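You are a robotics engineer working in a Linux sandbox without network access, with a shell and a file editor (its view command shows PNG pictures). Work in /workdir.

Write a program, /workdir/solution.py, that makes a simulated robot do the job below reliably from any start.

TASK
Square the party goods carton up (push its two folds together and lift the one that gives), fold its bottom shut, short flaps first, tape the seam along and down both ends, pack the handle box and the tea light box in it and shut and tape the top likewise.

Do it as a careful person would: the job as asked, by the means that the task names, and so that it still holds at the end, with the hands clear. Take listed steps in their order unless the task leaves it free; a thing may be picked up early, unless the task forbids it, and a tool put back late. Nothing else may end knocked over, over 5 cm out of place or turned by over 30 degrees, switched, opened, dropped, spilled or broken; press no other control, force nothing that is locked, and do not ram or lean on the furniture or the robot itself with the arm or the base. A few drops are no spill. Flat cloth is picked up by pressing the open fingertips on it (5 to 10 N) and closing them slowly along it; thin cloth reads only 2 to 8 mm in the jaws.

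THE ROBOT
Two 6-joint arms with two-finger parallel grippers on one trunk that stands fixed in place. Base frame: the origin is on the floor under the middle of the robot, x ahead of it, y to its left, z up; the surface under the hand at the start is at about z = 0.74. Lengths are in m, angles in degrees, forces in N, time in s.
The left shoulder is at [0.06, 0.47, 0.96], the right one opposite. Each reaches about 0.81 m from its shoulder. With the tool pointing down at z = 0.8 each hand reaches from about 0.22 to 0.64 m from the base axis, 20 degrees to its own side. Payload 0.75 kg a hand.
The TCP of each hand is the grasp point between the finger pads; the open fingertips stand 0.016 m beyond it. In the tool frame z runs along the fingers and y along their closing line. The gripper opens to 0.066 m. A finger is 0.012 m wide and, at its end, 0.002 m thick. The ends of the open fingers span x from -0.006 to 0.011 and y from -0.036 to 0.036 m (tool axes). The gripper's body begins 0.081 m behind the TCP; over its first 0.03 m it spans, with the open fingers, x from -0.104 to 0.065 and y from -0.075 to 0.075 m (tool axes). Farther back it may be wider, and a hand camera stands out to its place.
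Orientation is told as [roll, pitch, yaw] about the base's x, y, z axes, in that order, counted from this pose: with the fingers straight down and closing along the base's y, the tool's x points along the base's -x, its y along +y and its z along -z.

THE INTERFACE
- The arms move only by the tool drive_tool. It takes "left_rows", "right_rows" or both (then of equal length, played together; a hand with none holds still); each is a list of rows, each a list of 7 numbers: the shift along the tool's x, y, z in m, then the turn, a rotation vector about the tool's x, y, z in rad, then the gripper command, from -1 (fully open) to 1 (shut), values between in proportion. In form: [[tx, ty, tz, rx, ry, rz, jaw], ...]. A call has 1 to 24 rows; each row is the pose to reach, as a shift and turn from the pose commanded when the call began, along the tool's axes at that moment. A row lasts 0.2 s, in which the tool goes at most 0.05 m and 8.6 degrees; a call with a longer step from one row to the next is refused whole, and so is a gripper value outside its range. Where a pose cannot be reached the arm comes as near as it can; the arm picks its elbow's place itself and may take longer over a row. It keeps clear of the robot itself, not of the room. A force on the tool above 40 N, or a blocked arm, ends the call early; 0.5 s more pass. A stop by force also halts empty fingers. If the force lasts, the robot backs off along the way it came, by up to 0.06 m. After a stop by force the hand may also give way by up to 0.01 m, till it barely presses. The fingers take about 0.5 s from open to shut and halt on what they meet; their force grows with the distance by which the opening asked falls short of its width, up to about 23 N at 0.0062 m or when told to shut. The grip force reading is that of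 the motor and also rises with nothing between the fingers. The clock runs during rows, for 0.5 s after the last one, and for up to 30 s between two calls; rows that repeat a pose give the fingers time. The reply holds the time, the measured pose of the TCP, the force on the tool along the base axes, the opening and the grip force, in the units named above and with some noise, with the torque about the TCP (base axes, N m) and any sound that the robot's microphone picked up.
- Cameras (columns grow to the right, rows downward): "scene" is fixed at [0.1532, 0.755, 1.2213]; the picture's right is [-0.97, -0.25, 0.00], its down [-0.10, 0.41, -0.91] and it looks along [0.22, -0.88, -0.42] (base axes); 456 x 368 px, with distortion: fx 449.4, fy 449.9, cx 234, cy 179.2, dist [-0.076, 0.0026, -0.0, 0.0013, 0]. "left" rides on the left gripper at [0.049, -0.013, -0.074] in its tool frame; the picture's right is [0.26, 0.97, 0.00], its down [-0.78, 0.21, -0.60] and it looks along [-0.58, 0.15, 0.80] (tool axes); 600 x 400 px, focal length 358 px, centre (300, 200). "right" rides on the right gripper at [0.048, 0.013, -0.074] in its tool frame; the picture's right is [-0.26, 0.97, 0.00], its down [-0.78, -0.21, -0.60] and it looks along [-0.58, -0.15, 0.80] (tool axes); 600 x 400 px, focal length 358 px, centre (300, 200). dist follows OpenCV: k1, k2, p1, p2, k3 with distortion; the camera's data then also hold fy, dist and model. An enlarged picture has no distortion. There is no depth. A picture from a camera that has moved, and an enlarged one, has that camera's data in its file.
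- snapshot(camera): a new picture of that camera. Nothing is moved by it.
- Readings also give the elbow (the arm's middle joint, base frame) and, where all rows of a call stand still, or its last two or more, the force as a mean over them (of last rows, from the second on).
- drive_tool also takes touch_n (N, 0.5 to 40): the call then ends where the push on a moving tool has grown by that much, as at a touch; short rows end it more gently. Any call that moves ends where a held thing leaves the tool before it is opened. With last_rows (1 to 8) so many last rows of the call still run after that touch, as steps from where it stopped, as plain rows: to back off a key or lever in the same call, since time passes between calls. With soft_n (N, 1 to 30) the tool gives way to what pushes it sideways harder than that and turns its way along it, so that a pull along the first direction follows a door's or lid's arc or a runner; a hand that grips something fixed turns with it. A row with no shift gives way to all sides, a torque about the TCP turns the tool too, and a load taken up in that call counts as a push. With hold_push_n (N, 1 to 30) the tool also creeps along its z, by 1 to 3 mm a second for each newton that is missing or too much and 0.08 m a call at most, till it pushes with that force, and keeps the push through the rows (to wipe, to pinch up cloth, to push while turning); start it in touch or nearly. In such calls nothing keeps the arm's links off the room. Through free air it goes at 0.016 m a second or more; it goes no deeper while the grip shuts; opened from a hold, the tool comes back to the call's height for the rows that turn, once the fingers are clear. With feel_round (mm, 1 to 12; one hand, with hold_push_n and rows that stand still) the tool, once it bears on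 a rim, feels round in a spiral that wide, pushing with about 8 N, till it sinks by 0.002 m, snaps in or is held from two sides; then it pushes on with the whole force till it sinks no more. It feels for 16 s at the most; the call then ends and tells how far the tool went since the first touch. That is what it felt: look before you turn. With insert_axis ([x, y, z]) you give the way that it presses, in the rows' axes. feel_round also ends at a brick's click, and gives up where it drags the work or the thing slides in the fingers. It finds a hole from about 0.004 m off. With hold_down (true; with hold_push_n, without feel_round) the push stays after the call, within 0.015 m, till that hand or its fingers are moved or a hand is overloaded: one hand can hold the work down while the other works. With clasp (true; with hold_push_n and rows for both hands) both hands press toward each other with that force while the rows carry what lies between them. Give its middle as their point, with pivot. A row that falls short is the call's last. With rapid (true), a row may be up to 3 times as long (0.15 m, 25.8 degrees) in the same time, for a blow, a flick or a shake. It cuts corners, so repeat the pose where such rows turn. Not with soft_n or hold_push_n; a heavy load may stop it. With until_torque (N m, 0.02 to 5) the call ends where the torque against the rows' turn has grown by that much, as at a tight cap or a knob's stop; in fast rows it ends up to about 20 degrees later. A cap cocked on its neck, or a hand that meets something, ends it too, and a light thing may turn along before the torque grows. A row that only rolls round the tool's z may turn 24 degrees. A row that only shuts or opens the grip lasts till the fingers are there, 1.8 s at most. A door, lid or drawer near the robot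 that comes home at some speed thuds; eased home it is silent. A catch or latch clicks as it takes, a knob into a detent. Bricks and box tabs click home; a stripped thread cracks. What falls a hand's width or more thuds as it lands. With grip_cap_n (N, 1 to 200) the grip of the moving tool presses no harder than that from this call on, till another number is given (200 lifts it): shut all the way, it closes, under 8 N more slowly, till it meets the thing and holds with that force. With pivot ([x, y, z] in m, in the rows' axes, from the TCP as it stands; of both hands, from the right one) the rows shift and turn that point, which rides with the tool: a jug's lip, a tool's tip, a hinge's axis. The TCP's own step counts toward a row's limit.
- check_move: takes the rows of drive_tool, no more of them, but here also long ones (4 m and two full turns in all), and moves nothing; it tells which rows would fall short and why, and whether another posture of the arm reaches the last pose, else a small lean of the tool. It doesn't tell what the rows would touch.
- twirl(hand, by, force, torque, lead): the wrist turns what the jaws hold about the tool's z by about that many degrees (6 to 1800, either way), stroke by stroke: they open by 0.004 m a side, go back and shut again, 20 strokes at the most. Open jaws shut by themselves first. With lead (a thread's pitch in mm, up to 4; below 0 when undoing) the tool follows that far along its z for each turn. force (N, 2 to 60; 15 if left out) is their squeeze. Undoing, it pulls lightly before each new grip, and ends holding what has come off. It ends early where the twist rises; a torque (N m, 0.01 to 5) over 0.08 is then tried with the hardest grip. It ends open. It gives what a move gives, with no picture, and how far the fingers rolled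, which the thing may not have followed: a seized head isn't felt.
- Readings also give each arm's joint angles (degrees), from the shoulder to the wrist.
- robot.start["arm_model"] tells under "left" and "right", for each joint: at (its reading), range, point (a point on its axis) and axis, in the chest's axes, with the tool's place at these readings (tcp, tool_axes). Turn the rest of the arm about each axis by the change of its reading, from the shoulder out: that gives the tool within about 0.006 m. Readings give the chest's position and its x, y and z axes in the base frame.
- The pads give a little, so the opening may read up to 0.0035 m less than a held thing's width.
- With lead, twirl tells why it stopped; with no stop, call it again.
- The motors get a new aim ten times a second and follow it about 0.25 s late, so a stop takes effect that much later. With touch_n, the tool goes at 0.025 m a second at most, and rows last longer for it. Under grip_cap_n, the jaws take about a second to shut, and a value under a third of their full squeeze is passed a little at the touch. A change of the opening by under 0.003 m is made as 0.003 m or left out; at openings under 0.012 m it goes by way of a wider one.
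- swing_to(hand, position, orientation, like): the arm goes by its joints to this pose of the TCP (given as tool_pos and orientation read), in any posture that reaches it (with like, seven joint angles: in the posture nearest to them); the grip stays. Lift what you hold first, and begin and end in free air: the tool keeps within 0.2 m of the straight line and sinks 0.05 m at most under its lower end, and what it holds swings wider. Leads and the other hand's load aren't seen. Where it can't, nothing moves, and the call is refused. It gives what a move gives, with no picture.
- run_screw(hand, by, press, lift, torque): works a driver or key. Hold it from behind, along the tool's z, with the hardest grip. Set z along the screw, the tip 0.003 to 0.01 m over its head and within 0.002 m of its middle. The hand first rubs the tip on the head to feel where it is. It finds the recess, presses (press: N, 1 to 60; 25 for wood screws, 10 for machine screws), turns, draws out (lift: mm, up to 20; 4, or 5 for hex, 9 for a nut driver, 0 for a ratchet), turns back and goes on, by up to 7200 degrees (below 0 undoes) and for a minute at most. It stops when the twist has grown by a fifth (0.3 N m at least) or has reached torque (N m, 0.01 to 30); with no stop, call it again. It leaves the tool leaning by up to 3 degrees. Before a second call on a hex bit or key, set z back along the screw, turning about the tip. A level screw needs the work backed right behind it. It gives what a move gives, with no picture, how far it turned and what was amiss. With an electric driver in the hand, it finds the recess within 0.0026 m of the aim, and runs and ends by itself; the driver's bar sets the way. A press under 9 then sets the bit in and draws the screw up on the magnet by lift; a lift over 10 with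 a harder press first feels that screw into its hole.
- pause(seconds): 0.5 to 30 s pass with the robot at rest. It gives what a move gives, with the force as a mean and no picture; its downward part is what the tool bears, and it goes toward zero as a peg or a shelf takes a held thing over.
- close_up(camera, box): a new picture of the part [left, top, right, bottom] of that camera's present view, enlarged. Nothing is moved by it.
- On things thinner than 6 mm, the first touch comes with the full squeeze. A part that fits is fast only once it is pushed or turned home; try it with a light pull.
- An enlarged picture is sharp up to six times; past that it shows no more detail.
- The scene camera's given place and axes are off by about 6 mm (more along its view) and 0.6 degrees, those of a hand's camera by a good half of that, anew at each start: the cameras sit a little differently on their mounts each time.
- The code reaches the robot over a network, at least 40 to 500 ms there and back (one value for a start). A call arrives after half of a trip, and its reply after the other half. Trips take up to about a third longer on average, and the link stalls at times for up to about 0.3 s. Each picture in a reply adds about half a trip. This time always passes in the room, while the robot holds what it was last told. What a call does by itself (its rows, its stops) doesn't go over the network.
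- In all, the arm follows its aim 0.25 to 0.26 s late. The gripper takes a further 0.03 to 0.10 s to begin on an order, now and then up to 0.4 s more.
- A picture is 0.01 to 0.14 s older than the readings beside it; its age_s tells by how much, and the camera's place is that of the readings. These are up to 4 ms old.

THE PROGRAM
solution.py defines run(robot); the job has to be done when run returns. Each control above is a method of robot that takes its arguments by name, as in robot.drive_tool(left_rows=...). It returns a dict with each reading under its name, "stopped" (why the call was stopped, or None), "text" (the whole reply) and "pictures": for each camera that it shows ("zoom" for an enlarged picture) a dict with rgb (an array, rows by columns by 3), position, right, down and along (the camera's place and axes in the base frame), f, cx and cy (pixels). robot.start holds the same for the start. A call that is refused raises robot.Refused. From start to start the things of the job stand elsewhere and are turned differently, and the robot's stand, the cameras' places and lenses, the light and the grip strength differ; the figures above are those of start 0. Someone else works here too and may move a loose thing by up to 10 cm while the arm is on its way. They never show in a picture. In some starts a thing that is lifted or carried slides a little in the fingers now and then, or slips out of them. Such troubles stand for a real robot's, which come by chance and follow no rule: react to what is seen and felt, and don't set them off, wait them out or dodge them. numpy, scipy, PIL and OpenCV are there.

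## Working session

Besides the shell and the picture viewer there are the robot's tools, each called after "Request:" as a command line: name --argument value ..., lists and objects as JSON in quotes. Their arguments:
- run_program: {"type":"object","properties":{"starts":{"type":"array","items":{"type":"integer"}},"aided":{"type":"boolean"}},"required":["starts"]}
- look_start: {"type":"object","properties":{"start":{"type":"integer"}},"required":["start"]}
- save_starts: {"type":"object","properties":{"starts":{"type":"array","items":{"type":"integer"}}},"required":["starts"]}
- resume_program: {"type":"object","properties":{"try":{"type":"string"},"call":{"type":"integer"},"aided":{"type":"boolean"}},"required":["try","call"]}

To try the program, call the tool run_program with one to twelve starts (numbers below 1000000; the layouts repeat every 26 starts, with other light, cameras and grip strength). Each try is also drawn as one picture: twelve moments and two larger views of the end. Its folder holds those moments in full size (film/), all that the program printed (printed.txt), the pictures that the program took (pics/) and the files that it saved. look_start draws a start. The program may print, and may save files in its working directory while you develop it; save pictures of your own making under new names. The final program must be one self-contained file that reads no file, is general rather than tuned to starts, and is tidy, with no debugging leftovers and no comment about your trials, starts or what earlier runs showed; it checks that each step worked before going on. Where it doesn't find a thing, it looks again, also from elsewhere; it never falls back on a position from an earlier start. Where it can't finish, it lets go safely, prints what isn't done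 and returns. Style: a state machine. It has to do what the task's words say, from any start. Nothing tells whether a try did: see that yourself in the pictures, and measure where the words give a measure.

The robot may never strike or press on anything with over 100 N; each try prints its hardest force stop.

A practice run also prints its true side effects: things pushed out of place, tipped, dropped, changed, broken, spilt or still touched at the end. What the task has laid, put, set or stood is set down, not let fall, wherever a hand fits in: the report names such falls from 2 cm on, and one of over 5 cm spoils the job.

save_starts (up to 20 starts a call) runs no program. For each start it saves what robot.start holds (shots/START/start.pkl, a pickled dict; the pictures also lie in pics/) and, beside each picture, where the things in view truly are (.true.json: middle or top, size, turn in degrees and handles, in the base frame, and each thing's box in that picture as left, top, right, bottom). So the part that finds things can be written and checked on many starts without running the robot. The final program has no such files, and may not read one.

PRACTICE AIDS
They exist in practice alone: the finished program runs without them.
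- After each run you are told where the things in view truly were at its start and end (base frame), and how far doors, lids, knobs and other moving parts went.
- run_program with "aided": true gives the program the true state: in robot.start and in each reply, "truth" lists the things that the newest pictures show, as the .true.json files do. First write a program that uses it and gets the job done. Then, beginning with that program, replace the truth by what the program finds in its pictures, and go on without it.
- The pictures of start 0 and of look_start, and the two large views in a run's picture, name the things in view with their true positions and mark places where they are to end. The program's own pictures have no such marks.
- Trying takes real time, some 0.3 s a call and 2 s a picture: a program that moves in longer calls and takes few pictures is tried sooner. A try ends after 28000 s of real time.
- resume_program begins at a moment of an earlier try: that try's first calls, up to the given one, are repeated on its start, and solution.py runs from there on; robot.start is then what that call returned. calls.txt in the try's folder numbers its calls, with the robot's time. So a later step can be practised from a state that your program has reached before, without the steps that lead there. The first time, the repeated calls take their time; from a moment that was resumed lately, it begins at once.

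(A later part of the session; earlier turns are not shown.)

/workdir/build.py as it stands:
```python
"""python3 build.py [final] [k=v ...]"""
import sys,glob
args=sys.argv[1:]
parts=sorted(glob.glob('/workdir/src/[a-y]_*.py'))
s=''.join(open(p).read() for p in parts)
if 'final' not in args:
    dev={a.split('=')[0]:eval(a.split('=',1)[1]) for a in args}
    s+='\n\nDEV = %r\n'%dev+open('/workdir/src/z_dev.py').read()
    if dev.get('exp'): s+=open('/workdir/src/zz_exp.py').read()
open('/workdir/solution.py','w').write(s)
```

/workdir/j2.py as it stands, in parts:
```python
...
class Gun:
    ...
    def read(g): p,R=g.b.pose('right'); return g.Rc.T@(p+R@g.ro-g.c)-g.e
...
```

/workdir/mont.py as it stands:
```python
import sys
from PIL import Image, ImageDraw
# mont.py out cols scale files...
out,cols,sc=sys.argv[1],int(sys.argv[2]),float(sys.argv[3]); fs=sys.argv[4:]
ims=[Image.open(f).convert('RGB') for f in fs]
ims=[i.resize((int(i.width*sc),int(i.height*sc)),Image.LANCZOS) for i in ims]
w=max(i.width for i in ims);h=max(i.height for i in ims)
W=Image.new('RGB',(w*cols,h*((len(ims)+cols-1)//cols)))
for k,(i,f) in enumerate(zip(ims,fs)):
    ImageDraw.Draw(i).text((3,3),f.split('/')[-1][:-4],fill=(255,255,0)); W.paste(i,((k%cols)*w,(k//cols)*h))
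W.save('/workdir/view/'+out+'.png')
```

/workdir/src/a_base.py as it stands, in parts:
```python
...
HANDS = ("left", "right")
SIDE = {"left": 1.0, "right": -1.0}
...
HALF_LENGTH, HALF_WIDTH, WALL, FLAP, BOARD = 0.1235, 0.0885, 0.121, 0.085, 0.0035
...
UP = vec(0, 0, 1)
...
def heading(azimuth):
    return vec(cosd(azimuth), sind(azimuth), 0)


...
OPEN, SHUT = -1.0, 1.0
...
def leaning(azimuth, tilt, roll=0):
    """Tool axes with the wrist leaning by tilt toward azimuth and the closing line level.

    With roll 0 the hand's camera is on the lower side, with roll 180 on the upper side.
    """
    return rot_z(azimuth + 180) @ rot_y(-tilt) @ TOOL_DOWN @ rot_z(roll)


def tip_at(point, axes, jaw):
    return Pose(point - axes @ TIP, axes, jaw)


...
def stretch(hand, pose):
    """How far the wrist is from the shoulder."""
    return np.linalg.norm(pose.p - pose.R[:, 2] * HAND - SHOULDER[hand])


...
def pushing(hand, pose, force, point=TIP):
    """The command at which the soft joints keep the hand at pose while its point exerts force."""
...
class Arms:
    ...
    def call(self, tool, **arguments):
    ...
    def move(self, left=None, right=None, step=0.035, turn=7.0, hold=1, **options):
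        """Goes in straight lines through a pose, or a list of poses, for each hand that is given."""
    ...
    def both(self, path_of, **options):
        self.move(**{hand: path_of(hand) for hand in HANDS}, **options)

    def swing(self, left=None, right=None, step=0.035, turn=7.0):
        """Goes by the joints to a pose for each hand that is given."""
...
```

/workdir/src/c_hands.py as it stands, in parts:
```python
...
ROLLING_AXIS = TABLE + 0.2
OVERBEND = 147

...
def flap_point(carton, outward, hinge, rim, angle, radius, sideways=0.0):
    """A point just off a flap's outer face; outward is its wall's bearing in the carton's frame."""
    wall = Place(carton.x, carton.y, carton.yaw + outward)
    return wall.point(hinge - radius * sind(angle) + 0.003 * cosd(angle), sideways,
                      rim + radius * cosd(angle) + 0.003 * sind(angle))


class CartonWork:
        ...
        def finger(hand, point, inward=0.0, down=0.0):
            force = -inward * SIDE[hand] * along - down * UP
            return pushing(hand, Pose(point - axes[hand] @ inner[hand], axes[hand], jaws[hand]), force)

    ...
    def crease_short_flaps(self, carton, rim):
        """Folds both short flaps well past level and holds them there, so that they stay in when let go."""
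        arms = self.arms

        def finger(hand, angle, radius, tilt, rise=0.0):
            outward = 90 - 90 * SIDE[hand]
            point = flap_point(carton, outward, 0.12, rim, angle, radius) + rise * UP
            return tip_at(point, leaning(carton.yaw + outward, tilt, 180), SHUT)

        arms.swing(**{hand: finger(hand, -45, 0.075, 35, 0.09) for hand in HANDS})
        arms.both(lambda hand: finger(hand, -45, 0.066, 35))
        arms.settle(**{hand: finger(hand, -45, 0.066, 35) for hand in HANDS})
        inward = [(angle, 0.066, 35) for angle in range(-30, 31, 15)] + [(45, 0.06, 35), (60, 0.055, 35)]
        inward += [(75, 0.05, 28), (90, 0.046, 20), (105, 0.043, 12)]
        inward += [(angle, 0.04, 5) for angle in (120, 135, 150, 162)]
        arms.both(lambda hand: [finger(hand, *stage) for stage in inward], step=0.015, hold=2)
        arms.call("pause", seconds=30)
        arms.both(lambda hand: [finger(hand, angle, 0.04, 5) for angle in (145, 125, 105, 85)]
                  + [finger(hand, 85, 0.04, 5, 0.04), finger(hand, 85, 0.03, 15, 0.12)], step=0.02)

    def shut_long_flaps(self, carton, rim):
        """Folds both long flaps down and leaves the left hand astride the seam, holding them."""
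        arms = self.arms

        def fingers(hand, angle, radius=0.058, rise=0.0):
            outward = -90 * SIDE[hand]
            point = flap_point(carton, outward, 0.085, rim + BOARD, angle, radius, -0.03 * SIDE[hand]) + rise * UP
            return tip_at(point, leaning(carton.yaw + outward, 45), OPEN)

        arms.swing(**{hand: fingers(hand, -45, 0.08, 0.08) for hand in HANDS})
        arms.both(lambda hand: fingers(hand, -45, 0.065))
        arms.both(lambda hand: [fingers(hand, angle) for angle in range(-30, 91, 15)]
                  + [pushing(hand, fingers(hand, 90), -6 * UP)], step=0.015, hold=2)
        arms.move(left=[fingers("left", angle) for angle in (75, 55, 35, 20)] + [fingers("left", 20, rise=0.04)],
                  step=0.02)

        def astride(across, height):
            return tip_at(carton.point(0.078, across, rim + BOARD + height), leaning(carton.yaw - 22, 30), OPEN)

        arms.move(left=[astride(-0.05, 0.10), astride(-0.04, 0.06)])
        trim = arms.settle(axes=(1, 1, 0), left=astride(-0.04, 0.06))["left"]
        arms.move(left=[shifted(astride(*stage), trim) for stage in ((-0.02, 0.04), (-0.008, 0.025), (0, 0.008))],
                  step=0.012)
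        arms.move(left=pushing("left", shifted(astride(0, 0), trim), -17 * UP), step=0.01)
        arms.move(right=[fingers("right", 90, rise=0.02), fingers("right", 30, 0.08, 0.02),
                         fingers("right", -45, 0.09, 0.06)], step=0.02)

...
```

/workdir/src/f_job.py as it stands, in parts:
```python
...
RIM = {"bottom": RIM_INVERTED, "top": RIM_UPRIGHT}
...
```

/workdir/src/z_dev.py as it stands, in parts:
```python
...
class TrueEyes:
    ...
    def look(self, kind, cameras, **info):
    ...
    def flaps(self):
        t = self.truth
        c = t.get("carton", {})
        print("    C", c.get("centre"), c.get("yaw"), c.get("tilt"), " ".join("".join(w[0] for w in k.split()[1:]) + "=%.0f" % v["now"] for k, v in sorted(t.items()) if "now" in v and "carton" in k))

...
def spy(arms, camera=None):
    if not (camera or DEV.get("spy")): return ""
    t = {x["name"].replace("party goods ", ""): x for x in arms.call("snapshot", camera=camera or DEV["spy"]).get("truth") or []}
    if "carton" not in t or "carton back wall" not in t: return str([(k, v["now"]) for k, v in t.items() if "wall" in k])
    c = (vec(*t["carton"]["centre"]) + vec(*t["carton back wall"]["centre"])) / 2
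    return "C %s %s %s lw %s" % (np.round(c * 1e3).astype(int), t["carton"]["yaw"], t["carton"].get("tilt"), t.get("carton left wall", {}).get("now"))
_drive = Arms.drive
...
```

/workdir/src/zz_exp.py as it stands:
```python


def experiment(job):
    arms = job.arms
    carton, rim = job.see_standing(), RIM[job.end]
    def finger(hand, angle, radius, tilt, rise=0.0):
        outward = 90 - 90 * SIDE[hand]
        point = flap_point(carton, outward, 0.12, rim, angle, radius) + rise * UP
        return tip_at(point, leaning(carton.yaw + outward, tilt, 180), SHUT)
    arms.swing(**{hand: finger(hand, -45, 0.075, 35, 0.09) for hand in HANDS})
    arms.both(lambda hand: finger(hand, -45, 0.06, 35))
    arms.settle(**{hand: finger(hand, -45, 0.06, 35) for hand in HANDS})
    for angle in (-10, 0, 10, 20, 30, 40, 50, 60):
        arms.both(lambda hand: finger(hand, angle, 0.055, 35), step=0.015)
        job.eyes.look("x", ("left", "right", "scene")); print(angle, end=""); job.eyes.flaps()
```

```bash
cd /workdir/runs/080_start17 && tail -n +10 trace.txt | cut -c1-170
```

```text
[93] raise_fold:419 l (384 117 740) d(13 20 1) F(-9 22 11) w0  C [396 -88 747] -91.0 0 lw 2.0
[95] raise_fold:425 l (385 119 739) d(22 20 3) F(3 14 10) w0 r (392 -304 749) d(17 -28 3) F(-2 -20 14) w18  C [396 -88 747] -91.0 0 lw 2.3
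[97] raise_fold:426 r (392 -303 770) d(11 -28 -7) F(2 -14 -4) w22  C [397 -87 758] -91.0 1 lw 7.3
[99] raise_fold:434 l (385 119 739) d(16 13 4) F(2 10 7) w0 r (385 -274 839) d(8 -20 -6) F(-0 -12 -0) w22  C [394 -73 792] -92.0 0 lw 34.8
[101] raise_fold:439 l (385 120 739) d(14 11 4) F(1 10 6) w0 r (386 -252 866) d(7 -17 -4) F(-0 -9 0) w23  C [395 -62 806] -92.0 0 lw 46.7
[103] raise_fold:441 l (385 119 737) d(8 5 2) F(1 4 2) w0  C [393 -60 806] -91.0 0 lw 47.0
[105] raise_fold:442 r (389 -87 897) d(11 -15 0) F(-5 -12 0) w23  C [394  -2 834] -89.0 3 lw 126.8
[107] raise_fold:445 l (383 255 983) d(-2 -1 -7) F(-1 0 -5) w0  C [384  27 824] -88.0 2 lw 111.7
[109] raise_fold:448 r (392 11 861) d(7 3 28) F(-6 -11 21) w24  C [396  86 806] -90.0 2 lw 135.0
[111] raise_fold:449 r (384 -69 897) d(-1 5 -2) F(6 7 0) w24  C [386  31 822] -89.0 1 lw 113.8
[113] raise_fold:450 r (383 -142 1019) d(-1 -1 -9) F(1 1 -5) w24  C [388 -60 826] -90.0 0 lw 76.0
[115] watch:874 l (283 280 1146) d(1 -0 -4) F(0 -0 -4) w66 r (284 -317 1151) d(2 -0 0) F(5 4 3) w66  C [388 -60 826] -90.0 0 lw 76.0
[120] roll:477 l (368 142 1049) d(-2 -1 6) F(2 0 2) w66 r (370 -264 1047) d(-1 -0 3) F(1 -1 3) w66  C [388 -60 826] -90.0 0 lw 76.0
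[122] roll:478 l (367 110 850) d(-4 -3 3) F(-4 3 5) w66 r (369 -232 851) d(-2 2 4) F(-3 -1 5) w66  C [388 -60 826] -90.0 0 lw 76.0
[124] roll:479 l (368 71 851) d(-3 -2 4) F(-4 3 4) w66 r (369 -193 852) d(-1 1 5) F(-4 -2 4) w66  C [388 -55 828] -90.0 0 lw 79.7
[126] roll:480 l (379 66 852) d(40 28 -1) F(-2 22 4) w66 r (368 -183 852) d(20 -23 3) F(-8 -22 6) w65  C [394 -52 828] -93.0 0 lw 83.6
[128] roll:483 l (414 84 923) d(39 36 -3) F(-3 23 2) w66 r (411 -169 936) d(29 -31 11) F(-5 -21 11) w66  C [385 -38 908] -93.0 79 lw 100.5
[130] roll:483 l (414 84 923) d(39 36 -3) F(-4 24 2) w66 r (411 -169 936) d(29 -31 11) F(-4 -21 11) w66  C [385 -38 908] -94.0 79 lw 100.5
[132] roll:488 l (413 83 902) d(38 36 -3) F(-4 23 3) w66 r (412 -168 914) d(30 -30 10) F(-4 -20 12) w66  C [384 -38 893] -96.0 91 lw 102.3
[134] roll:489 l (410 106 903) d(0 -2 -5) F(7 -2 -6) w66 r (410 -196 905) d(-0 3 -3) F(5 1 -5) w66  C [371 -38 886] -94.0 90 lw 95.4
[136] roll:490 l (410 167 1096) d(0 -2 -8) F(-0 -1 -4) w66 r (411 -258 1098) d(1 1 -5) F(0 1 -4) w66  C [371 -38 886] -94.0 90 lw 95.4
[138] watch:874 l (290 253 1211) d(2 -0 -6) F(-0 0 -4) w66 r (290 -344 1212) d(2 -1 -4) F(1 -0 -4) w66  [('carton left wall', 95.4), ('carton right wall', 95.4)]
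[140] watch:874 l (290 253 1211) d(2 -0 -5) F(1 -1 -5) w66 r (290 -345 1213) d(2 -2 -4) F(1 0 -4) w66  [('carton left wall', 95.4), ('carton right wall', 95.4)]
[145] crease_short_flaps:529 l (371 139 1108) d(-1 1 5) F(1 -0 4) w0 r (352 -233 1107) d(-1 -3 5) F(0 -1 3) w0  C [371 -38 886] -94.0 90 lw 95.4
[147] crease_short_flaps:529 l (382 129 1091) d(-1 1 4) F(-1 1 1) w0 r (358 -224 1091) d(-0 -4 4) F(1 -1 3) w0  C [371 -38 886] -94.0 90 lw 95.4
[149] crease_short_flaps:530 l (385 124 995) d(3 1 4) F(1 0 3) w0 r (357 -216 994) d(-1 -1 4) F(0 -0 3) w0  C [371 -38 886] -94.0 90 lw 95.4
[151] crease_short_flaps:531 l (383 122 990) d(3 1 4) F(1 -1 3) w0 r (359 -215 990) d(-2 -2 3) F(-1 -1 3) w0  C [371 -38 886] -94.0 90 lw 95.4
[153] crease_short_flaps:535 l (369 47 905) d(-9 -11 -4) F(7 -13 3) w0 r (359 -141 908) d(-4 9 -1) F(5 9 2) w0  C [370 -46 886] -94.0 90 lw 89.2
[155] crease_short_flaps:535 l (369 48 905) d(-9 -11 -4) F(7 -12 1) w0 r (359 -142 908) d(-4 9 -1) F(5 8 2) w0  C [370 -46 886] -94.0 90 lw 89.2
[158] crease_short_flaps:537 l (378 42 1057) d(1 -2 -14) F(3 -2 -3) w0 r (366 -136 1063) d(1 0 -9) F(1 1 -4) w0  C [370 -46 886] -94.0 90 lw 89.2
```

```bash
cd /workdir && python3 - <<'E'
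p='src/c_hands.py'
s=open(p).read()
s=s.replace("OVERBEND = 147","OVERBEND = 135")
old=s[s.index("        inward += [(75, 0.05, 28)"):s.index("    def shut_long_flaps")]
new='''        inward += [(75, 0.05, 28), (90, 0.046, 20), (105, 0.043, 14), (120, 0.04, 12), (130, 0.04, 12)]
        arms.both(lambda hand: [finger(hand, *stage) for stage in inward], step=0.015)
        for hand in HANDS:
            deep = [finger(hand, 145, 0.04, 0), finger(hand, 162, 0.042, -12)]
            if stretch(hand, deep[-1]) > 0.598:
                deep[-1] = finger(hand, 160, 0.042, -4)
            arms.move(**{hand: deep}, step=0.015, turn=4)
            arms.call("pause", seconds=3)
            arms.move(**{hand: [deep[0], finger(hand, *inward[-1])]}, step=0.015, turn=4, hold=0)
        arms.both(lambda hand: [finger(hand, 105, 0.04, 8), finger(hand, 85, 0.04, 5),
                                finger(hand, 85, 0.04, 5, 0.04), finger(hand, 85, 0.03, 15, 0.12)], step=0.02)

'''
s=s.replace(old,new)
open(p,'w').write(s)
p='src/z_dev.py'
s=open(p).read()
s=s.replace('''t.get("carton left wall", {}).get("now"))''','''[t.get("carton " + k, {}).get("now") for k in ("left wall", "left bottom flap", "right bottom flap", "left top flap")])''')
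open(p,'w').write(s)
E
python3 build.py "resume=('080_start17',137)" "spy='scene'" "until='take_gun'"
```

```text
(no output)
```

Request:
resume_program --try "080_start17" --call 137 --aided true

```text
start 17: the program ran to its end; ended at 301 s after 76 calls; force stops 0; side effects: parcel left bottom is still touched; parcel back bottom is still touched; parcel front bottom is still touched; picture: runs/081_start17/film.png
truly, at the start (base frame, m): party goods carton middle [0.404, -0.048, 0.742], turned -80.0 degrees; handle box middle [0.32, 0.164, 0.759], turned 39.0 degrees; party goods carton inside top [0.35, -0.057, 0.828], turned -80.0 degrees; tea light box middle [0.522, 0.239, 0.758], turned -4.0 degrees; party goods carton back bottom flap middle [0.33, -0.233, 0.752], turned to 0.0 degrees (shut 90.0, open 0.0); party goods carton front bottom flap middle [0.302, -0.065, 0.742], turned to 0.0 degrees (shut 90.0, open 0.0); party goods carton left bottom flap middle [0.3, -0.03, 0.749], turned to 0.0 degrees (shut 90.0, open 0.0); party goods carton back wall middle [0.433, -0.216, 0.752], turned to 178.0 degrees (shut 90.0, open 0.0); party goods carton left wall middle [0.398, -0.014, 0.749], turned to 2.0 degrees (shut 90.0, open 0.0); party goods carton back top flap middle [0.535, -0.198, 0.752], turned to 0.0 degrees (shut 90.0, open 0.0); party goods carton front top flap middle [0.507, -0.031, 0.742], turned to 0.0 degrees (shut 90.0, open 0.0); party goods carton left top flap middle [0.497, 0.003, 0.749], turned to 0.0 degrees (shut 90.0, open 0.0); blue tape gun middle [0.404, -0.501, 0.769], turned 10.0 degrees
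truly, at the end (base frame, m): party goods carton middle [0.365, -0.15, 0.886], turned 4.0 degrees; handle box middle [0.55, 0.322, 0.759], turned 0.0 degrees; party goods carton inside top [0.359, -0.064, 0.941], turned 4.0 degrees; tea light box middle [0.366, 0.321, 0.758], turned 0.0 degrees; party goods carton left bottom flap middle [0.281, -0.069, 0.933], turned to 103.5 degrees (shut 90.0, open 0.0); party goods carton front bottom flap middle [0.365, -0.154, 0.99], turned to -5.5 degrees (shut 90.0, open 0.0); party goods carton left wall middle [0.239, -0.071, 0.886], turned to 88.7 degrees (shut 90.0, open 0.0); party goods carton back bottom flap middle [0.359, -0.004, 0.981], turned to 38.8 degrees (shut 90.0, open 0.0); party goods carton right bottom flap middle [0.439, -0.057, 0.945], turned to 87.8 degrees (shut 90.0, open 0.0); party goods carton back wall middle [0.357, 0.023, 0.886], turned to 91.3 degrees (shut 90.0, open 0.0); party goods carton left top flap middle [0.239, -0.071, 0.786], turned to -0.1 degrees (shut 90.0, open 0.0); party goods carton front top flap middle [0.365, -0.152, 0.783], turned to -1.8 degrees (shut 90.0, open 0.0); party goods carton right wall middle [0.482, -0.055, 0.886], turned to 88.7 degrees (shut 90.0, open 0.0); party goods carton back top flap middle [0.357, 0.02, 0.783], turned to 3.7 degrees (shut 90.0, open 0.0); blue tape gun middle [0.404, -0.501, 0.769], turned 10.0 degrees
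truly, parts that move: party goods carton back bottom flap turns from 90 (shut) to 0 (open) degrees: 0 at the start, 0 to 68.7 on the way, 38.8 at the end; party goods carton front bottom flap turns from 90 (shut) to 0 (open) degrees: 0 at the start, -5.5 to 4 on the way, -5.5 at the end; party goods carton left bottom flap turns from 90 (shut) to 0 (open) degrees: 0 at the start, -0.1 to 148.1 on the way, 103.5 at the end; party goods carton back wall turns from 90 (shut) to 0 (open) degrees: 178 at the start, 45 to 178 on the way, 91.3 at the end; party goods carton left wall turns from 90 (shut) to 0 (open) degrees: 2 at the start, 2 to 135 on the way, 88.7 at the end; party goods carton back top flap turns from 90 (shut) to 0 (open) degrees: 0 at the start, -2.9 to 6.1 on the way, 3.7 at the end; party goods carton front top flap turns from 90 (shut) to 0 (open) degrees: 0 at the start, -1.8 to 11.2 on the way, -1.8 at the end; party goods carton left top flap turns from 90 (shut) to 0 (open) degrees: 0 at the start, -0.1 to 0 on the way, -0.1 at the end
== [138] fold_short_flaps t=194
    C [0.284, -0.04, 0.886] -94.0 90 bbf=0 btf=0 bw=104 fbf=1 ftf=0 lbf=0 ltf=0 lw=95 rbf=0 rtf=-0 rw=95
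== [167] turn_for_taping t=238
    C [0.282, -0.043, 0.886] -94.0 90 bbf=0 btf=0 bw=104 fbf=1 ftf=0 lbf=93 ltf=0 lw=88 rbf=93 rtf=-0 rw=88
flap 0.0024
== [192] turn_for_taping t=269
    C [0.351, -0.219, 0.886] -12.0 90 bbf=0 btf=0 bw=92 fbf=-1 ftf=0 lbf=88 ltf=0 lw=88 rbf=86 rtf=-0 rw=88
== [197] fold_long_flaps t=273
== [213] take_gun t=300
```

```bash
cd /workdir/runs/081_start17 && tail -n +6 trace.txt | cut -c1-190
```

```text
[152] crease_short_flaps:531 l (382 122 991) d(2 2 4) F(2 -1 4) w0 r (359 -215 990) d(-2 -1 3) F(-1 -0 2) w0  C [371 -38 886] -94.0 90 lw [95.4, 0.1, 0.2, -0.1]
[154] crease_short_flaps:534 l (373 32 936) d(-4 -10 14) F(3 -6 7) w0 r (361 -123 933) d(-3 10 11) F(1 6 7) w0  C [367 -44 886] -94.0 90 lw [90.1, 100.1, 109.8, -0.1]
[156] crease_short_flaps:539 l (370 50 912) d(-8 -8 5) F(-8 7 -0) w0  C [365 -44 886] -93.0 90 lw [89.2, 148.1, 111.4, -0.1]
[159] crease_short_flaps:541 l (375 38 916) d(-2 -3 -6) F(8 -11 1) w0  C [366 -44 886] -93.0 90 lw [88.9, 129.6, 113.3, -0.1]
[161] crease_short_flaps:539 r (360 -144 911) d(-4 6 4) F(-5 -3 1) w0  C [367 -52 886] -93.0 90 lw [87.3, 133.9, 140.2, -0.1]
[164] crease_short_flaps:541 r (364 -130 920) d(-1 3 -3) F(7 8 1) w0  C [368 -52 886] -93.0 90 lw [87.3, 133.3, 125.0, -0.1]
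[166] crease_short_flaps:542 l (379 42 1058) d(2 -3 -13) F(0 -0 -4) w0 r (364 -135 1062) d(-0 2 -10) F(1 1 -4) w0  C [368 -52 886] -94.0 90 lw [87.7, 93.2, 92.8, -0.1]
[168] watch:879 l (277 235 1211) d(3 -1 -0) F(5 -6 6) w66 r (278 -332 1209) d(2 -1 -1) F(5 2 5) w66  [('carton right wall', 87.7), ('carton left wall', 87.7)]
[170] watch:879 l (266 251 1217) d(2 -1 0) F(4 -5 6) w66 r (266 -345 1216) d(2 -1 -1) F(4 2 3) w66  [('carton right wall', 87.7), ('carton left wall', 87.7)]
[175] steer:506 r (279 -46 1070) d(-3 -3 -1) F(-4 -7 -5) w66  C [368 -52 886] -94.0 90 lw [87.7, 93.2, 92.8, -0.1]
[177] steer:507 r (282 -41 1071) d(-3 -1 -1) F(-5 -8 -6) w66  C [368 -52 886] -94.0 90 lw [87.7, 93.2, 92.8, -0.1]
[179] steer:507 r (283 -41 1072) d(-2 1 -0) F(-0 1 1) w66  C [368 -52 886] -94.0 90 lw [87.7, 93.2, 92.8, -0.1]
[181] steer:507 r (283 -42 1070) d(-1 2 -2) F(3 6 4) w66  C [368 -52 886] -94.0 90 lw [87.7, 93.2, 92.8, -0.1]
[183] steer:508 r (284 -43 992) d(-0 1 -9) F(6 10 2) w66  C [368 -52 886] -94.0 90 lw [87.7, 93.2, 92.8, -0.1]
[185] steer:509 r (283 -43 993) d(-1 1 -9) F(3 6 -0) w2  C [372 -50 887] -93.0 90 lw [87.7, 91.3, 90.3, -0.1]
[187] steer:514 r (345 -210 1006) d(-2 1 0) F(-5 -5 -4) w2  C [ 371 -131  893] -12.0 93 lw [87.7, 87.6, 86.3, -0.1]
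[189] steer:517 r (346 -210 1006) d(-2 1 0) F(-4 -4 -2) w66  C [ 372 -135  886] -12.0 90 lw [87.7, 87.5, 86.1, -0.1]
[191] steer:518 r (347 -211 1085) d(-1 -1 -0) F(-6 -6 -5) w66  C [ 372 -135  886] -12.0 90 lw [87.7, 87.5, 86.1, -0.1]
[193] watch:879 l (257 175 1218) d(-0 2 1) F(-4 6 -8) w66 r (259 -425 1216) d(1 -2 -1) F(4 0 2) w66  C [ 372 -135  886] -12.0 90 lw [None, 87.5, 86.1, None]
[198] shut_long_flaps:554 l (433 -1 1084) d(3 -0 -0) F(4 -3 4) w66 r (370 -284 1086) d(-1 -2 2) F(0 -1 2) w66  C [ 372 -135  886] -12.0 90 lw [87.7, 87.5, 86.1, -0.1]
[200] shut_long_flaps:555 l (431 -9 982) d(2 2 -11) F(12 -9 1) w66 r (372 -273 998) d(-1 -2 5) F(-0 -1 4) w66  C [ 372 -135  886] -12.0 90 lw [87.7, 87.5, 86.1, -0.1]
[202] shut_long_flaps:556 l (405 -117 949) d(-1 -4 11) F(3 -6 7) w66 r (395 -168 951) d(2 1 6) F(1 -1 3) w66  C [380 -64 886] -10.0 90 lw [89.2, 88.2, 88.8, -0.1]
[204] shut_long_flaps:558 l (416 -74 1046) d(1 1 1) F(-6 8 -3) w66  C [380 -68 886] -10.0 90 lw [88.7, 87.6, 87.4, -0.1]
[206] shut_long_flaps:564 l (305 -81 1016) d(1 -1 7) F(1 -2 3) w66  C [380 -68 886] -10.0 90 lw [88.7, 87.6, 87.4, -0.1]
[208] shut_long_flaps:566 l (298 -116 958) d(2 3 1) F(-3 14 -2) w66  C [362 -67 886] 3.0 90 lw [88.7, 87.3, 87.4, -0.1]
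[210] shut_long_flaps:568 l (296 -120 942) d(4 -6 28) F(1 -4 17) w65  C [361 -64 886] 4.0 90 lw [88.7, 102.5, 87.7, -0.1]
[212] shut_long_flaps:569 r (372 -289 1070) d(2 0 -2) F(5 1 -0) w66  C [361 -64 886] 4.0 90 lw [88.7, 103.4, 87.8, -0.1]
```

```bash
cd /workdir && python3 - <<'E'
p='src/c_hands.py'
s=open(p).read()
old=s[s.index("        inward += [(75, 0.05, 28)"):s.index("    def shut_long_flaps")]
new='''        inward += [(75, 0.05, 28), (90, 0.046, 20), (105, 0.045, 14), (120, 0.045, 10), (135, 0.045, 8)]
        arms.both(lambda hand: [finger(hand, *stage) for stage in inward], step=0.015, hold=0)

        def pressing(hand, tilt):
            while stretch(hand, finger(hand, 152 - tilt, 0.05, tilt)) > 0.59:
                tilt += 2
            return pushing(hand, finger(hand, 152 - tilt, 0.05, tilt), 9 * SIDE[hand] * heading(carton.yaw) - 3 * UP)

        for lean in (0, 13, -13, 0):
            arms.both(lambda hand: pressing(hand, lean * SIDE[hand] if lean else 5), step=0.012, turn=4, hold=5)
        arms.both(lambda hand: [finger(hand, angle, 0.045, 6) for angle in (135, 110, 85)]
                  + [finger(hand, 85, 0.04, 5, 0.04), finger(hand, 85, 0.03, 15, 0.12)], step=0.02)

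'''
s=s.replace(old,new)
open(p,'w').write(s)
E
python3 build.py "resume=('080_start17',137)" "spy='scene'" "until='take_gun'"
```

```text
(no output)
```

Request:
resume_program --try "080_start17" --call 137 --aided true

```text
start 17: the program ran to its end; ended at 298 s after 76 calls; force stops 0; side effects: parcel left bottom is still touched; parcel back bottom is still touched; parcel front bottom is still touched; picture: runs/082_start17/film.png
truly, at the start (base frame, m): party goods carton middle [0.404, -0.048, 0.742], turned -80.0 degrees; handle box middle [0.32, 0.164, 0.759], turned 39.0 degrees; party goods carton inside top [0.35, -0.057, 0.828], turned -80.0 degrees; tea light box middle [0.522, 0.239, 0.758], turned -4.0 degrees; party goods carton back bottom flap middle [0.33, -0.233, 0.752], turned to 0.0 degrees (shut 90.0, open 0.0); party goods carton front bottom flap middle [0.302, -0.065, 0.742], turned to 0.0 degrees (shut 90.0, open 0.0); party goods carton left bottom flap middle [0.3, -0.03, 0.749], turned to 0.0 degrees (shut 90.0, open 0.0); party goods carton back wall middle [0.433, -0.216, 0.752], turned to 178.0 degrees (shut 90.0, open 0.0); party goods carton left wall middle [0.398, -0.014, 0.749], turned to 2.0 degrees (shut 90.0, open 0.0); party goods carton back top flap middle [0.535, -0.198, 0.752], turned to 0.0 degrees (shut 90.0, open 0.0); party goods carton front top flap middle [0.507, -0.031, 0.742], turned to 0.0 degrees (shut 90.0, open 0.0); party goods carton left top flap middle [0.497, 0.003, 0.749], turned to 0.0 degrees (shut 90.0, open 0.0); blue tape gun middle [0.404, -0.501, 0.769], turned 10.0 degrees
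truly, at the end (base frame, m): party goods carton middle [0.364, -0.146, 0.886], turned 2.0 degrees; handle box middle [0.55, 0.322, 0.759], turned 0.0 degrees; party goods carton inside top [0.361, -0.06, 0.941], turned 2.0 degrees; tea light box middle [0.366, 0.321, 0.758], turned 0.0 degrees; party goods carton left bottom flap middle [0.284, -0.064, 0.932], turned to 104.8 degrees (shut 90.0, open 0.0); party goods carton front bottom flap middle [0.364, -0.152, 0.99], turned to -7.8 degrees (shut 90.0, open 0.0); party goods carton left wall middle [0.243, -0.064, 0.886], turned to 87.7 degrees (shut 90.0, open 0.0); party goods carton back bottom flap middle [0.366, 0.0, 0.98], turned to 39.5 degrees (shut 90.0, open 0.0); party goods carton right bottom flap middle [0.443, -0.055, 0.937], turned to 98.2 degrees (shut 90.0, open 0.0); party goods carton back wall middle [0.365, 0.027, 0.886], turned to 92.3 degrees (shut 90.0, open 0.0); party goods carton left top flap middle [0.243, -0.064, 0.786], turned to -0.1 degrees (shut 90.0, open 0.0); party goods carton front top flap middle [0.364, -0.148, 0.783], turned to -2.2 degrees (shut 90.0, open 0.0); party goods carton right wall middle [0.486, -0.055, 0.886], turned to 87.7 degrees (shut 90.0, open 0.0); party goods carton back top flap middle [0.365, 0.024, 0.783], turned to 4.1 degrees (shut 90.0, open 0.0); blue tape gun middle [0.404, -0.501, 0.769], turned 10.0 degrees
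truly, parts that move: party goods carton back bottom flap turns from 90 (shut) to 0 (open) degrees: 0 at the start, -1.2 to 69.1 on the way, 39.5 at the end; party goods carton front bottom flap turns from 90 (shut) to 0 (open) degrees: 0 at the start, -7.8 to 2.3 on the way, -7.8 at the end; party goods carton left bottom flap turns from 90 (shut) to 0 (open) degrees: 0 at the start, 0 to 172 on the way, 104.8 at the end; party goods carton back wall turns from 90 (shut) to 0 (open) degrees: 178 at the start, 84.6 to 178 on the way, 92.3 at the end; party goods carton left wall turns from 90 (shut) to 0 (open) degrees: 2 at the start, 2 to 95.4 on the way, 87.7 at the end; party goods carton back top flap turns from 90 (shut) to 0 (open) degrees: 0 at the start, -2.6 to 6.2 on the way, 4.1 at the end; party goods carton front top flap turns from 90 (shut) to 0 (open) degrees: 0 at the start, -2.2 to 4.6 on the way, -2.2 at the end; party goods carton left top flap turns from 90 (shut) to 0 (open) degrees: 0 at the start, -0.1 to 0 on the way, -0.1 at the end
== [138] fold_short_flaps t=194
    C [0.284, -0.04, 0.886] -94.0 90 bbf=0 btf=0 bw=104 fbf=1 ftf=0 lbf=0 ltf=0 lw=95 rbf=0 rtf=-0 rw=95
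== [165] turn_for_taping t=234
    C [0.284, -0.039, 0.886] -92.0 90 bbf=-1 btf=0 bw=104 fbf=1 ftf=0 lbf=99 ltf=0 lw=90 rbf=98 rtf=-0 rw=90
flap 0.0024
== [190] turn_for_taping t=265
    C [0.352, -0.216, 0.886] -12.0 90 bbf=-1 btf=0 bw=92 fbf=-0 ftf=0 lbf=99 ltf=0 lw=90 rbf=98 rtf=-0 rw=90
== [195] fold_long_flaps t=269
== [213] take_gun t=297
```

```bash
cd /workdir/runs/082_start17 && tail -n +7 trace.txt | grep -v "watch\|steer:507" | cut -c1-190
```

```text
[154] crease_short_flaps:534 l (372 31 926) d(-5 -8 10) F(-2 -0 3) w0 r (361 -123 924) d(-4 9 8) F(-2 3 4) w0  C [366 -45 886] -94.0 90 lw [89.7, 114.1, 119.9, -0.1]
[156] crease_short_flaps:542 l (381 49 903) d(-11 -11 4) F(-7 4 -0) w0 r (368 -140 906) d(-5 9 6) F(-4 2 3) w0  C [370 -45 886] -94.0 90 lw [89.7, 154.1, 150.3, -0.1]
[158] crease_short_flaps:542 l (382 42 902) d(-10 -12 -1) F(7 -13 3) w0 r (368 -156 896) d(-4 7 3) F(-5 -2 -0) w0  C [370 -44 886] -93.0 90 lw [89.7, 146.7, 172.0, -0.1]
[160] crease_short_flaps:542 l (384 63 896) d(-8 -10 3) F(-8 7 -1) w0 r (368 -134 902) d(-5 10 -2) F(7 12 1) w0  C [371 -43 886] -93.0 90 lw [90.1, 172.0, 149.5, -0.1]
[162] crease_short_flaps:542 l (380 48 893) d(-12 -12 -6) F(8 -16 1) w0 r (368 -142 904) d(-5 7 4) F(-4 -1 -0) w0  C [370 -43 886] -92.0 90 lw [89.8, 155.4, 156.3, -0.1]
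[164] crease_short_flaps:543 l (377 43 1057) d(-0 -2 -14) F(1 -1 -5) w0 r (363 -135 1062) d(-1 1 -10) F(1 2 -4) w0  C [370 -43 886] -92.0 90 lw [89.6, 99.3, 98.4, -0.1]
[173] steer:506 r (281 -40 1071) d(-3 -1 0) F(-5 -8 -5) w66  C [370 -43 886] -92.0 90 lw [89.6, 99.3, 98.4, -0.1]
[177] steer:508 r (286 -37 995) d(-1 1 -6) F(4 8 2) w66  C [370 -43 886] -92.0 90 lw [89.6, 99.3, 98.4, -0.1]
[179] steer:509 r (286 -37 994) d(-2 1 -7) F(4 9 3) w2  C [375 -42 886] -91.0 90 lw [88.5, 99.3, 98.4, -0.1]
[181] steer:514 r (349 -209 1004) d(-0 -1 -1) F(-6 -4 -3) w2  C [ 378 -130  892] -12.0 92 lw [87.7, 99.2, 98.4, -0.1]
[183] steer:516 r (349 -209 1004) d(3 -1 -1) F(5 2 1) w2  C [ 378 -130  892] -12.0 92 lw [87.7, 99.2, 98.4, -0.1]
[185] steer:516 r (345 -209 1002) d(3 -1 -3) F(8 5 2) w2  C [ 374 -129  890] -12.0 92 lw [87.7, 99.2, 98.4, -0.1]
[187] steer:517 r (344 -208 1002) d(2 1 -3) F(4 4 -0) w66  C [ 373 -132  886] -12.0 90 lw [87.7, 99.1, 98.3, -0.1]
[189] steer:518 r (343 -210 1083) d(1 -1 -2) F(-4 -3 -5) w66  C [ 373 -132  886] -12.0 90 lw [87.7, 99.1, 98.3, -0.1]
[196] shut_long_flaps:555 l (433 4 1085) d(0 2 1) F(-2 1 2) w66 r (372 -281 1087) d(-0 -2 3) F(-0 -0 3) w66  C [ 373 -132  886] -12.0 90 lw [87.7, 99.1, 98.3, -0.1]
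[198] shut_long_flaps:556 l (431 -7 986) d(1 0 -7) F(8 -6 3) w66 r (375 -269 998) d(0 -1 5) F(0 -2 3) w66  C [ 373 -132  886] -12.0 90 lw [87.7, 99.1, 98.3, -0.1]
[200] shut_long_flaps:557 l (406 -113 948) d(-2 -3 10) F(5 -5 7) w66 r (396 -165 950) d(1 0 5) F(-1 -1 2) w66  C [381 -60 887] -9.0 90 lw [87.7, 98.8, 98.2, -0.1]
[202] shut_long_flaps:559 l (418 -71 1046) d(2 1 1) F(-7 7 -2) w66  C [381 -64 886] -9.0 90 lw [87.7, 98.8, 98.2, -0.1]
[204] shut_long_flaps:565 l (307 -77 1013) d(2 -1 4) F(-0 4 0) w66  C [381 -64 886] -9.0 90 lw [87.7, 98.8, 98.2, -0.1]
[206] shut_long_flaps:566 l (305 -76 1009) d(1 -1 -1) F(2 -6 3) w66  C [381 -64 886] -9.0 90 lw [87.7, 98.8, 98.2, -0.1]
[208] shut_long_flaps:567 l (298 -111 958) d(2 3 0) F(-2 12 -1) w66  C [366 -64 886] 1.0 90 lw [87.7, 98.8, 98.2, -0.1]
[210] shut_long_flaps:569 l (297 -115 941) d(4 -5 27) F(1 -5 17) w65  C [364 -60 886] 2.0 90 lw [87.7, 103.8, 98.2, -0.1]
[212] shut_long_flaps:570 r (374 -287 1070) d(3 -2 -1) F(7 1 1) w66  C [364 -60 886] 2.0 90 lw [87.7, 104.8, 98.2, -0.1]
```

```bash
cd /workdir/runs/082_start17/pics && ls *scene.png | tail -9 | tr '\n' ' '; python3 ../../../mont.py a 2 1.8 $(ls *scene.png | tail -9 | sed -n '1p;2p;3p;4p')
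```

```text
226_scene.png 228_scene.png 230_scene.png 232_scene.png 234_scene.png 236_scene.png 238_scene.png 240_scene.png 242_scene.png 
```

View /workdir/view/a.png

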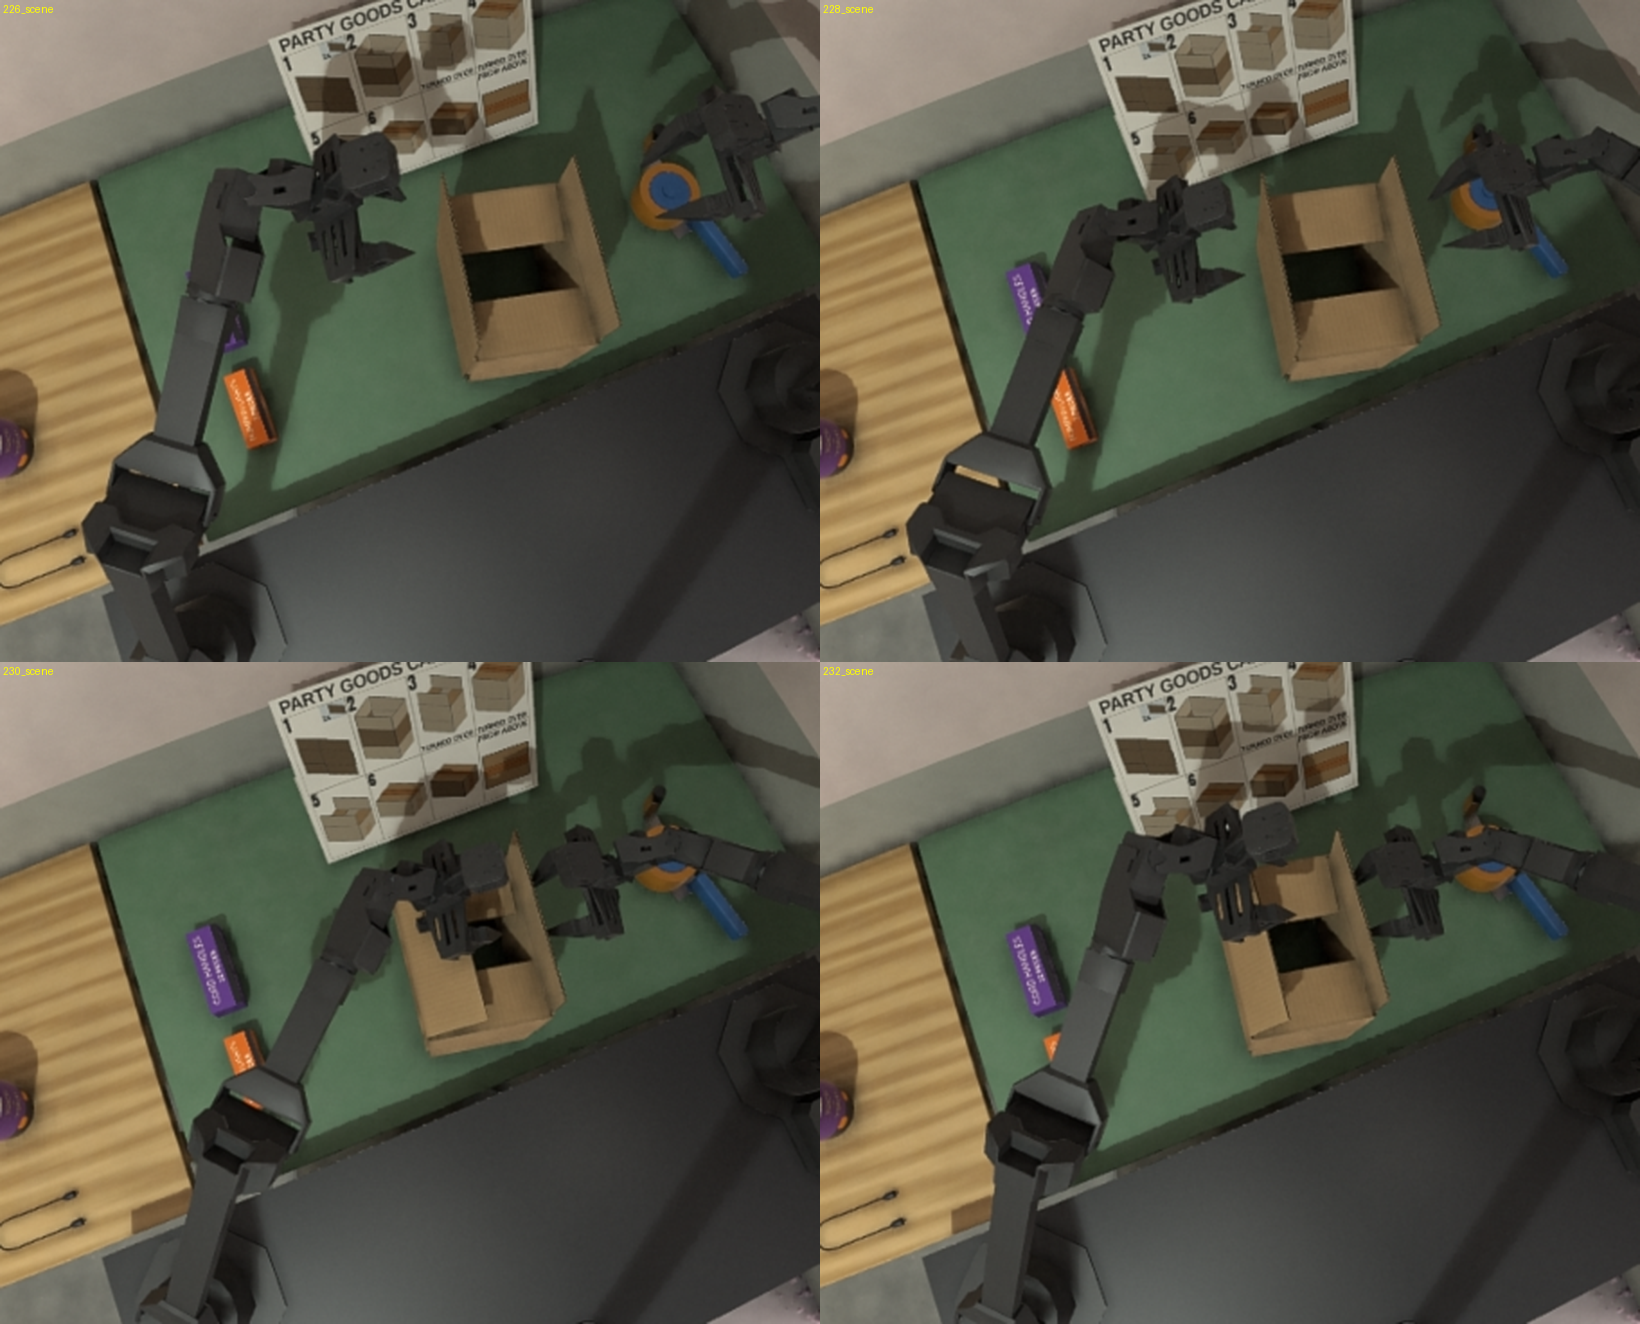

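```bash
cd /workdir && cat > src/zz_exp.py <<'E'


def experiment(job):
    arms = job.arms
    carton, rim = job.carton, RIM[job.end]
    def fingers(hand, angle, radius=0.058, rise=0.0):
        outward = -90 * SIDE[hand]
        point = flap_point(carton, outward, 0.085, rim + BOARD, angle, radius, -0.03 * SIDE[hand]) + rise * UP
        return tip_at(point, leaning(carton.yaw + outward, 45), OPEN)
    arms.swing(**{hand: fingers(hand, -45, 0.08, 0.08) for hand in HANDS})
    arms.both(lambda hand: fingers(hand, -45, 0.065))
    for angle in (-20, -10, 0, 10, 20, 30, 40, 50, 60, 70):
        arms.both(lambda hand: fingers(hand, angle), step=0.015)
        job.eyes.look("x", ("left", "right", "scene")); print(angle, end=""); job.eyes.flaps()
E
python3 build.py "resume=('082_start17',195)" exp=1
```

```text
(no output)
```

Request:
resume_program --try "082_start17" --call 195 --aided true

```text
start 17: the program ran to its end; ended at 299 s after 43 calls; force stops 0; side effects: parcel front bottom is still touched; parcel back bottom is still touched; picture: runs/083_start17/film.png
truly, at the start (base frame, m): party goods carton middle [0.404, -0.048, 0.742], turned -80.0 degrees; handle box middle [0.32, 0.164, 0.759], turned 39.0 degrees; party goods carton inside top [0.35, -0.057, 0.828], turned -80.0 degrees; tea light box middle [0.522, 0.239, 0.758], turned -4.0 degrees; party goods carton back bottom flap middle [0.33, -0.233, 0.752], turned to 0.0 degrees (shut 90.0, open 0.0); party goods carton front bottom flap middle [0.302, -0.065, 0.742], turned to 0.0 degrees (shut 90.0, open 0.0); party goods carton left bottom flap middle [0.3, -0.03, 0.749], turned to 0.0 degrees (shut 90.0, open 0.0); party goods carton back wall middle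 [0.433, -0.216, 0.752], turned to 178.0 degrees (shut 90.0, open 0.0); party goods carton left wall middle [0.398, -0.014, 0.749], turned to 2.0 degrees (shut 90.0, open 0.0); party goods carton back top flap middle [0.535, -0.198, 0.752], turned to 0.0 degrees (shut 90.0, open 0.0); party goods carton front top flap middle [0.507, -0.031, 0.742], turned to 0.0 degrees (shut 90.0, open 0.0); party goods carton left top flap middle [0.497, 0.003, 0.749], turned to 0.0 degrees (shut 90.0, open 0.0); blue tape gun middle [0.404, -0.501, 0.769], turned 10.0 degrees
truly, at the end (base frame, m): party goods carton middle [0.363, -0.158, 0.886], turned -10.0 degrees; handle box middle [0.55, 0.322, 0.759], turned 0.0 degrees; party goods carton inside top [0.378, -0.072, 0.941], turned -10.0 degrees; tea light box middle [0.366, 0.321, 0.758], turned 0.0 degrees; party goods carton front bottom flap middle [0.364, -0.157, 0.99], turned to 1.7 degrees (shut 90.0, open 0.0); party goods carton right bottom flap middle [0.459, -0.085, 0.937], turned to 98.2 degrees (shut 90.0, open 0.0); party goods carton back bottom flap middle [0.393, -0.019, 0.976], turned to 47.3 degrees (shut 90.0, open 0.0); party goods carton left bottom flap middle [0.303, -0.061, 0.937], turned to 98.8 degrees (shut 90.0, open 0.0); party goods carton back wall middle [0.398, 0.012, 0.886], turned to 92.3 degrees (shut 90.0, open 0.0); party goods carton left wall middle [0.261, -0.053, 0.886], turned to 87.7 degrees (shut 90.0, open 0.0); party goods carton front top flap middle [0.363, -0.159, 0.783], turned to -0.8 degrees (shut 90.0, open 0.0); party goods carton back top flap middle [0.398, 0.01, 0.783], turned to 2.4 degrees (shut 90.0, open 0.0); party goods carton left top flap middle [0.261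, -0.053, 0.787], turned to -0.1 degrees (shut 90.0, open 0.0); blue tape gun middle [0.404, -0.501, 0.769], turned 10.0 degrees; carton leaflet middle [0.764, -0.135, 0.873], turned -90.0 degrees
truly, parts that move: party goods carton back bottom flap turns from 90 (shut) to 0 (open) degrees: 0 at the start, -1.2 to 60.5 on the way, 47.3 at the end; party goods carton front bottom flap turns from 90 (shut) to 0 (open) degrees: 0 at the start, -1.3 to 15 on the way, 1.7 at the end; party goods carton left bottom flap turns from 90 (shut) to 0 (open) degrees: 0 at the start, 0 to 172 on the way, 98.8 at the end; party goods carton back wall turns from 90 (shut) to 0 (open) degrees: 178 at the start, 84.6 to 178 on the way, 92.3 at the end; party goods carton left wall turns from 90 (shut) to 0 (open) degrees: 2 at the start, 2 to 95.4 on the way, 87.7 at the end; party goods carton back top flap turns from 90 (shut) to 0 (open) degrees: 0 at the start, -2.6 to 4.5 on the way, 2.4 at the end; party goods carton front top flap turns from 90 (shut) to 0 (open) degrees: 0 at the start, -0.8 to 4.6 on the way, -0.8 at the end; party goods carton left top flap turns from 90 (shut) to 0 (open) degrees: 0 at the start, -0.1 to 0 on the way, -0.1 at the end
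-20    C [0.352, -0.216, 0.886] -12.0 90 bbf=-1 btf=1 bw=92 fbf=-0 ftf=1 lbf=99 ltf=-0 lw=88 rbf=98 rtf=-0 rw=88
-10    C [0.352, -0.216, 0.886] -12.0 90 bbf=-1 btf=1 bw=92 fbf=-0 ftf=1 lbf=99 ltf=-0 lw=88 rbf=98 rtf=-0 rw=88
0    C [0.355, -0.215, 0.886] -11.0 90 bbf=1 btf=1 bw=92 fbf=1 ftf=1 lbf=99 ltf=-0 lw=88 rbf=98 rtf=-0 rw=88
10    C [0.355, -0.213, 0.886] -11.0 90 bbf=5 btf=1 bw=92 fbf=5 ftf=1 lbf=99 ltf=-0 lw=88 rbf=98 rtf=-0 rw=88
20    C [0.355, -0.21, 0.886] -11.0 90 bbf=10 btf=2 bw=92 fbf=10 ftf=1 lbf=99 ltf=-0 lw=88 rbf=98 rtf=-0 rw=88
30    C [0.355, -0.207, 0.886] -11.0 90 bbf=16 btf=4 bw=92 fbf=15 ftf=0 lbf=99 ltf=-0 lw=88 rbf=98 rtf=-0 rw=88
40    C [0.357, -0.198, 0.886] -11.0 90 bbf=31 btf=4 bw=92 fbf=15 ftf=-0 lbf=99 ltf=-0 lw=88 rbf=98 rtf=-0 rw=88
50    C [0.359, -0.189, 0.886] -12.0 90 bbf=44 btf=3 bw=92 fbf=15 ftf=-0 lbf=99 ltf=-0 lw=88 rbf=98 rtf=-0 rw=88
60    C [0.364, -0.176, 0.886] -11.0 90 bbf=60 btf=3 bw=92 fbf=9 ftf=-0 lbf=99 ltf=-0 lw=88 rbf=98 rtf=-0 rw=88
70    C [0.363, -0.158, 0.886] -10.0 90 bbf=47 btf=2 bw=92 fbf=2 ftf=-1 lbf=99 ltf=-0 lw=88 rbf=98 rtf=-0 rw=88
```

```bash
cd /workdir/runs/083_start17/ && tail -n 11 trace.txt | cut -c1-170
```

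```text
[198] experiment:1213 l (431 -8 990) d(1 -0 -3) F(6 -4 3) w66 r (375 -269 997) d(0 -1 4) F(0 -1 4) w66  
[199] experiment:1215 l (424 -32 1003) d(-1 1 -0) F(-10 9 -3) w66 r (377 -244 1004) d(-3 -1 1) F(-5 -3 -1) w66  
[203] experiment:1215 l (422 -41 1007) d(-1 1 1) F(-11 10 -4) w66 r (379 -235 1006) d(-3 -2 0) F(-4 -3 -1) w66  
[207] experiment:1215 l (423 -49 1008) d(2 3 0) F(-12 12 -4) w66 r (383 -227 1008) d(-1 -3 0) F(-5 -3 -1) w66  
[211] experiment:1215 l (429 -54 1007) d(11 8 0) F(-11 13 -3) w66 r (386 -220 1007) d(0 -7 -0) F(-5 -5 -1) w66  
[215] experiment:1215 l (433 -59 1006) d(16 12 1) F(-11 15 -3) w66 r (391 -214 1005) d(3 -10 0) F(-7 -9 -1) w66  
[219] experiment:1215 l (438 -64 1003) d(23 17 2) F(-11 16 -2) w66 r (395 -208 1001) d(5 -13 -0) F(-7 -11 0) w66  
[223] experiment:1215 l (437 -71 998) d(24 18 2) F(-9 17 -2) w66 r (397 -200 995) d(5 -14 -1) F(-5 -10 2) w66  
[227] experiment:1215 l (437 -76 988) d(26 20 -1) F(-8 17 -2) w66 r (399 -194 989) d(6 -15 -1) F(-7 -12 2) w66  
[231] experiment:1215 l (435 -84 984) d(25 18 2) F(-5 12 2) w66 r (399 -186 982) d(5 -12 1) F(-6 -9 2) w66  
[235] experiment:1215 l (408 -107 976) d(-1 -0 4) F(-10 11 -0) w66 r (395 -171 975) d(-1 -2 3) F(-2 -2 2) w66  
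```

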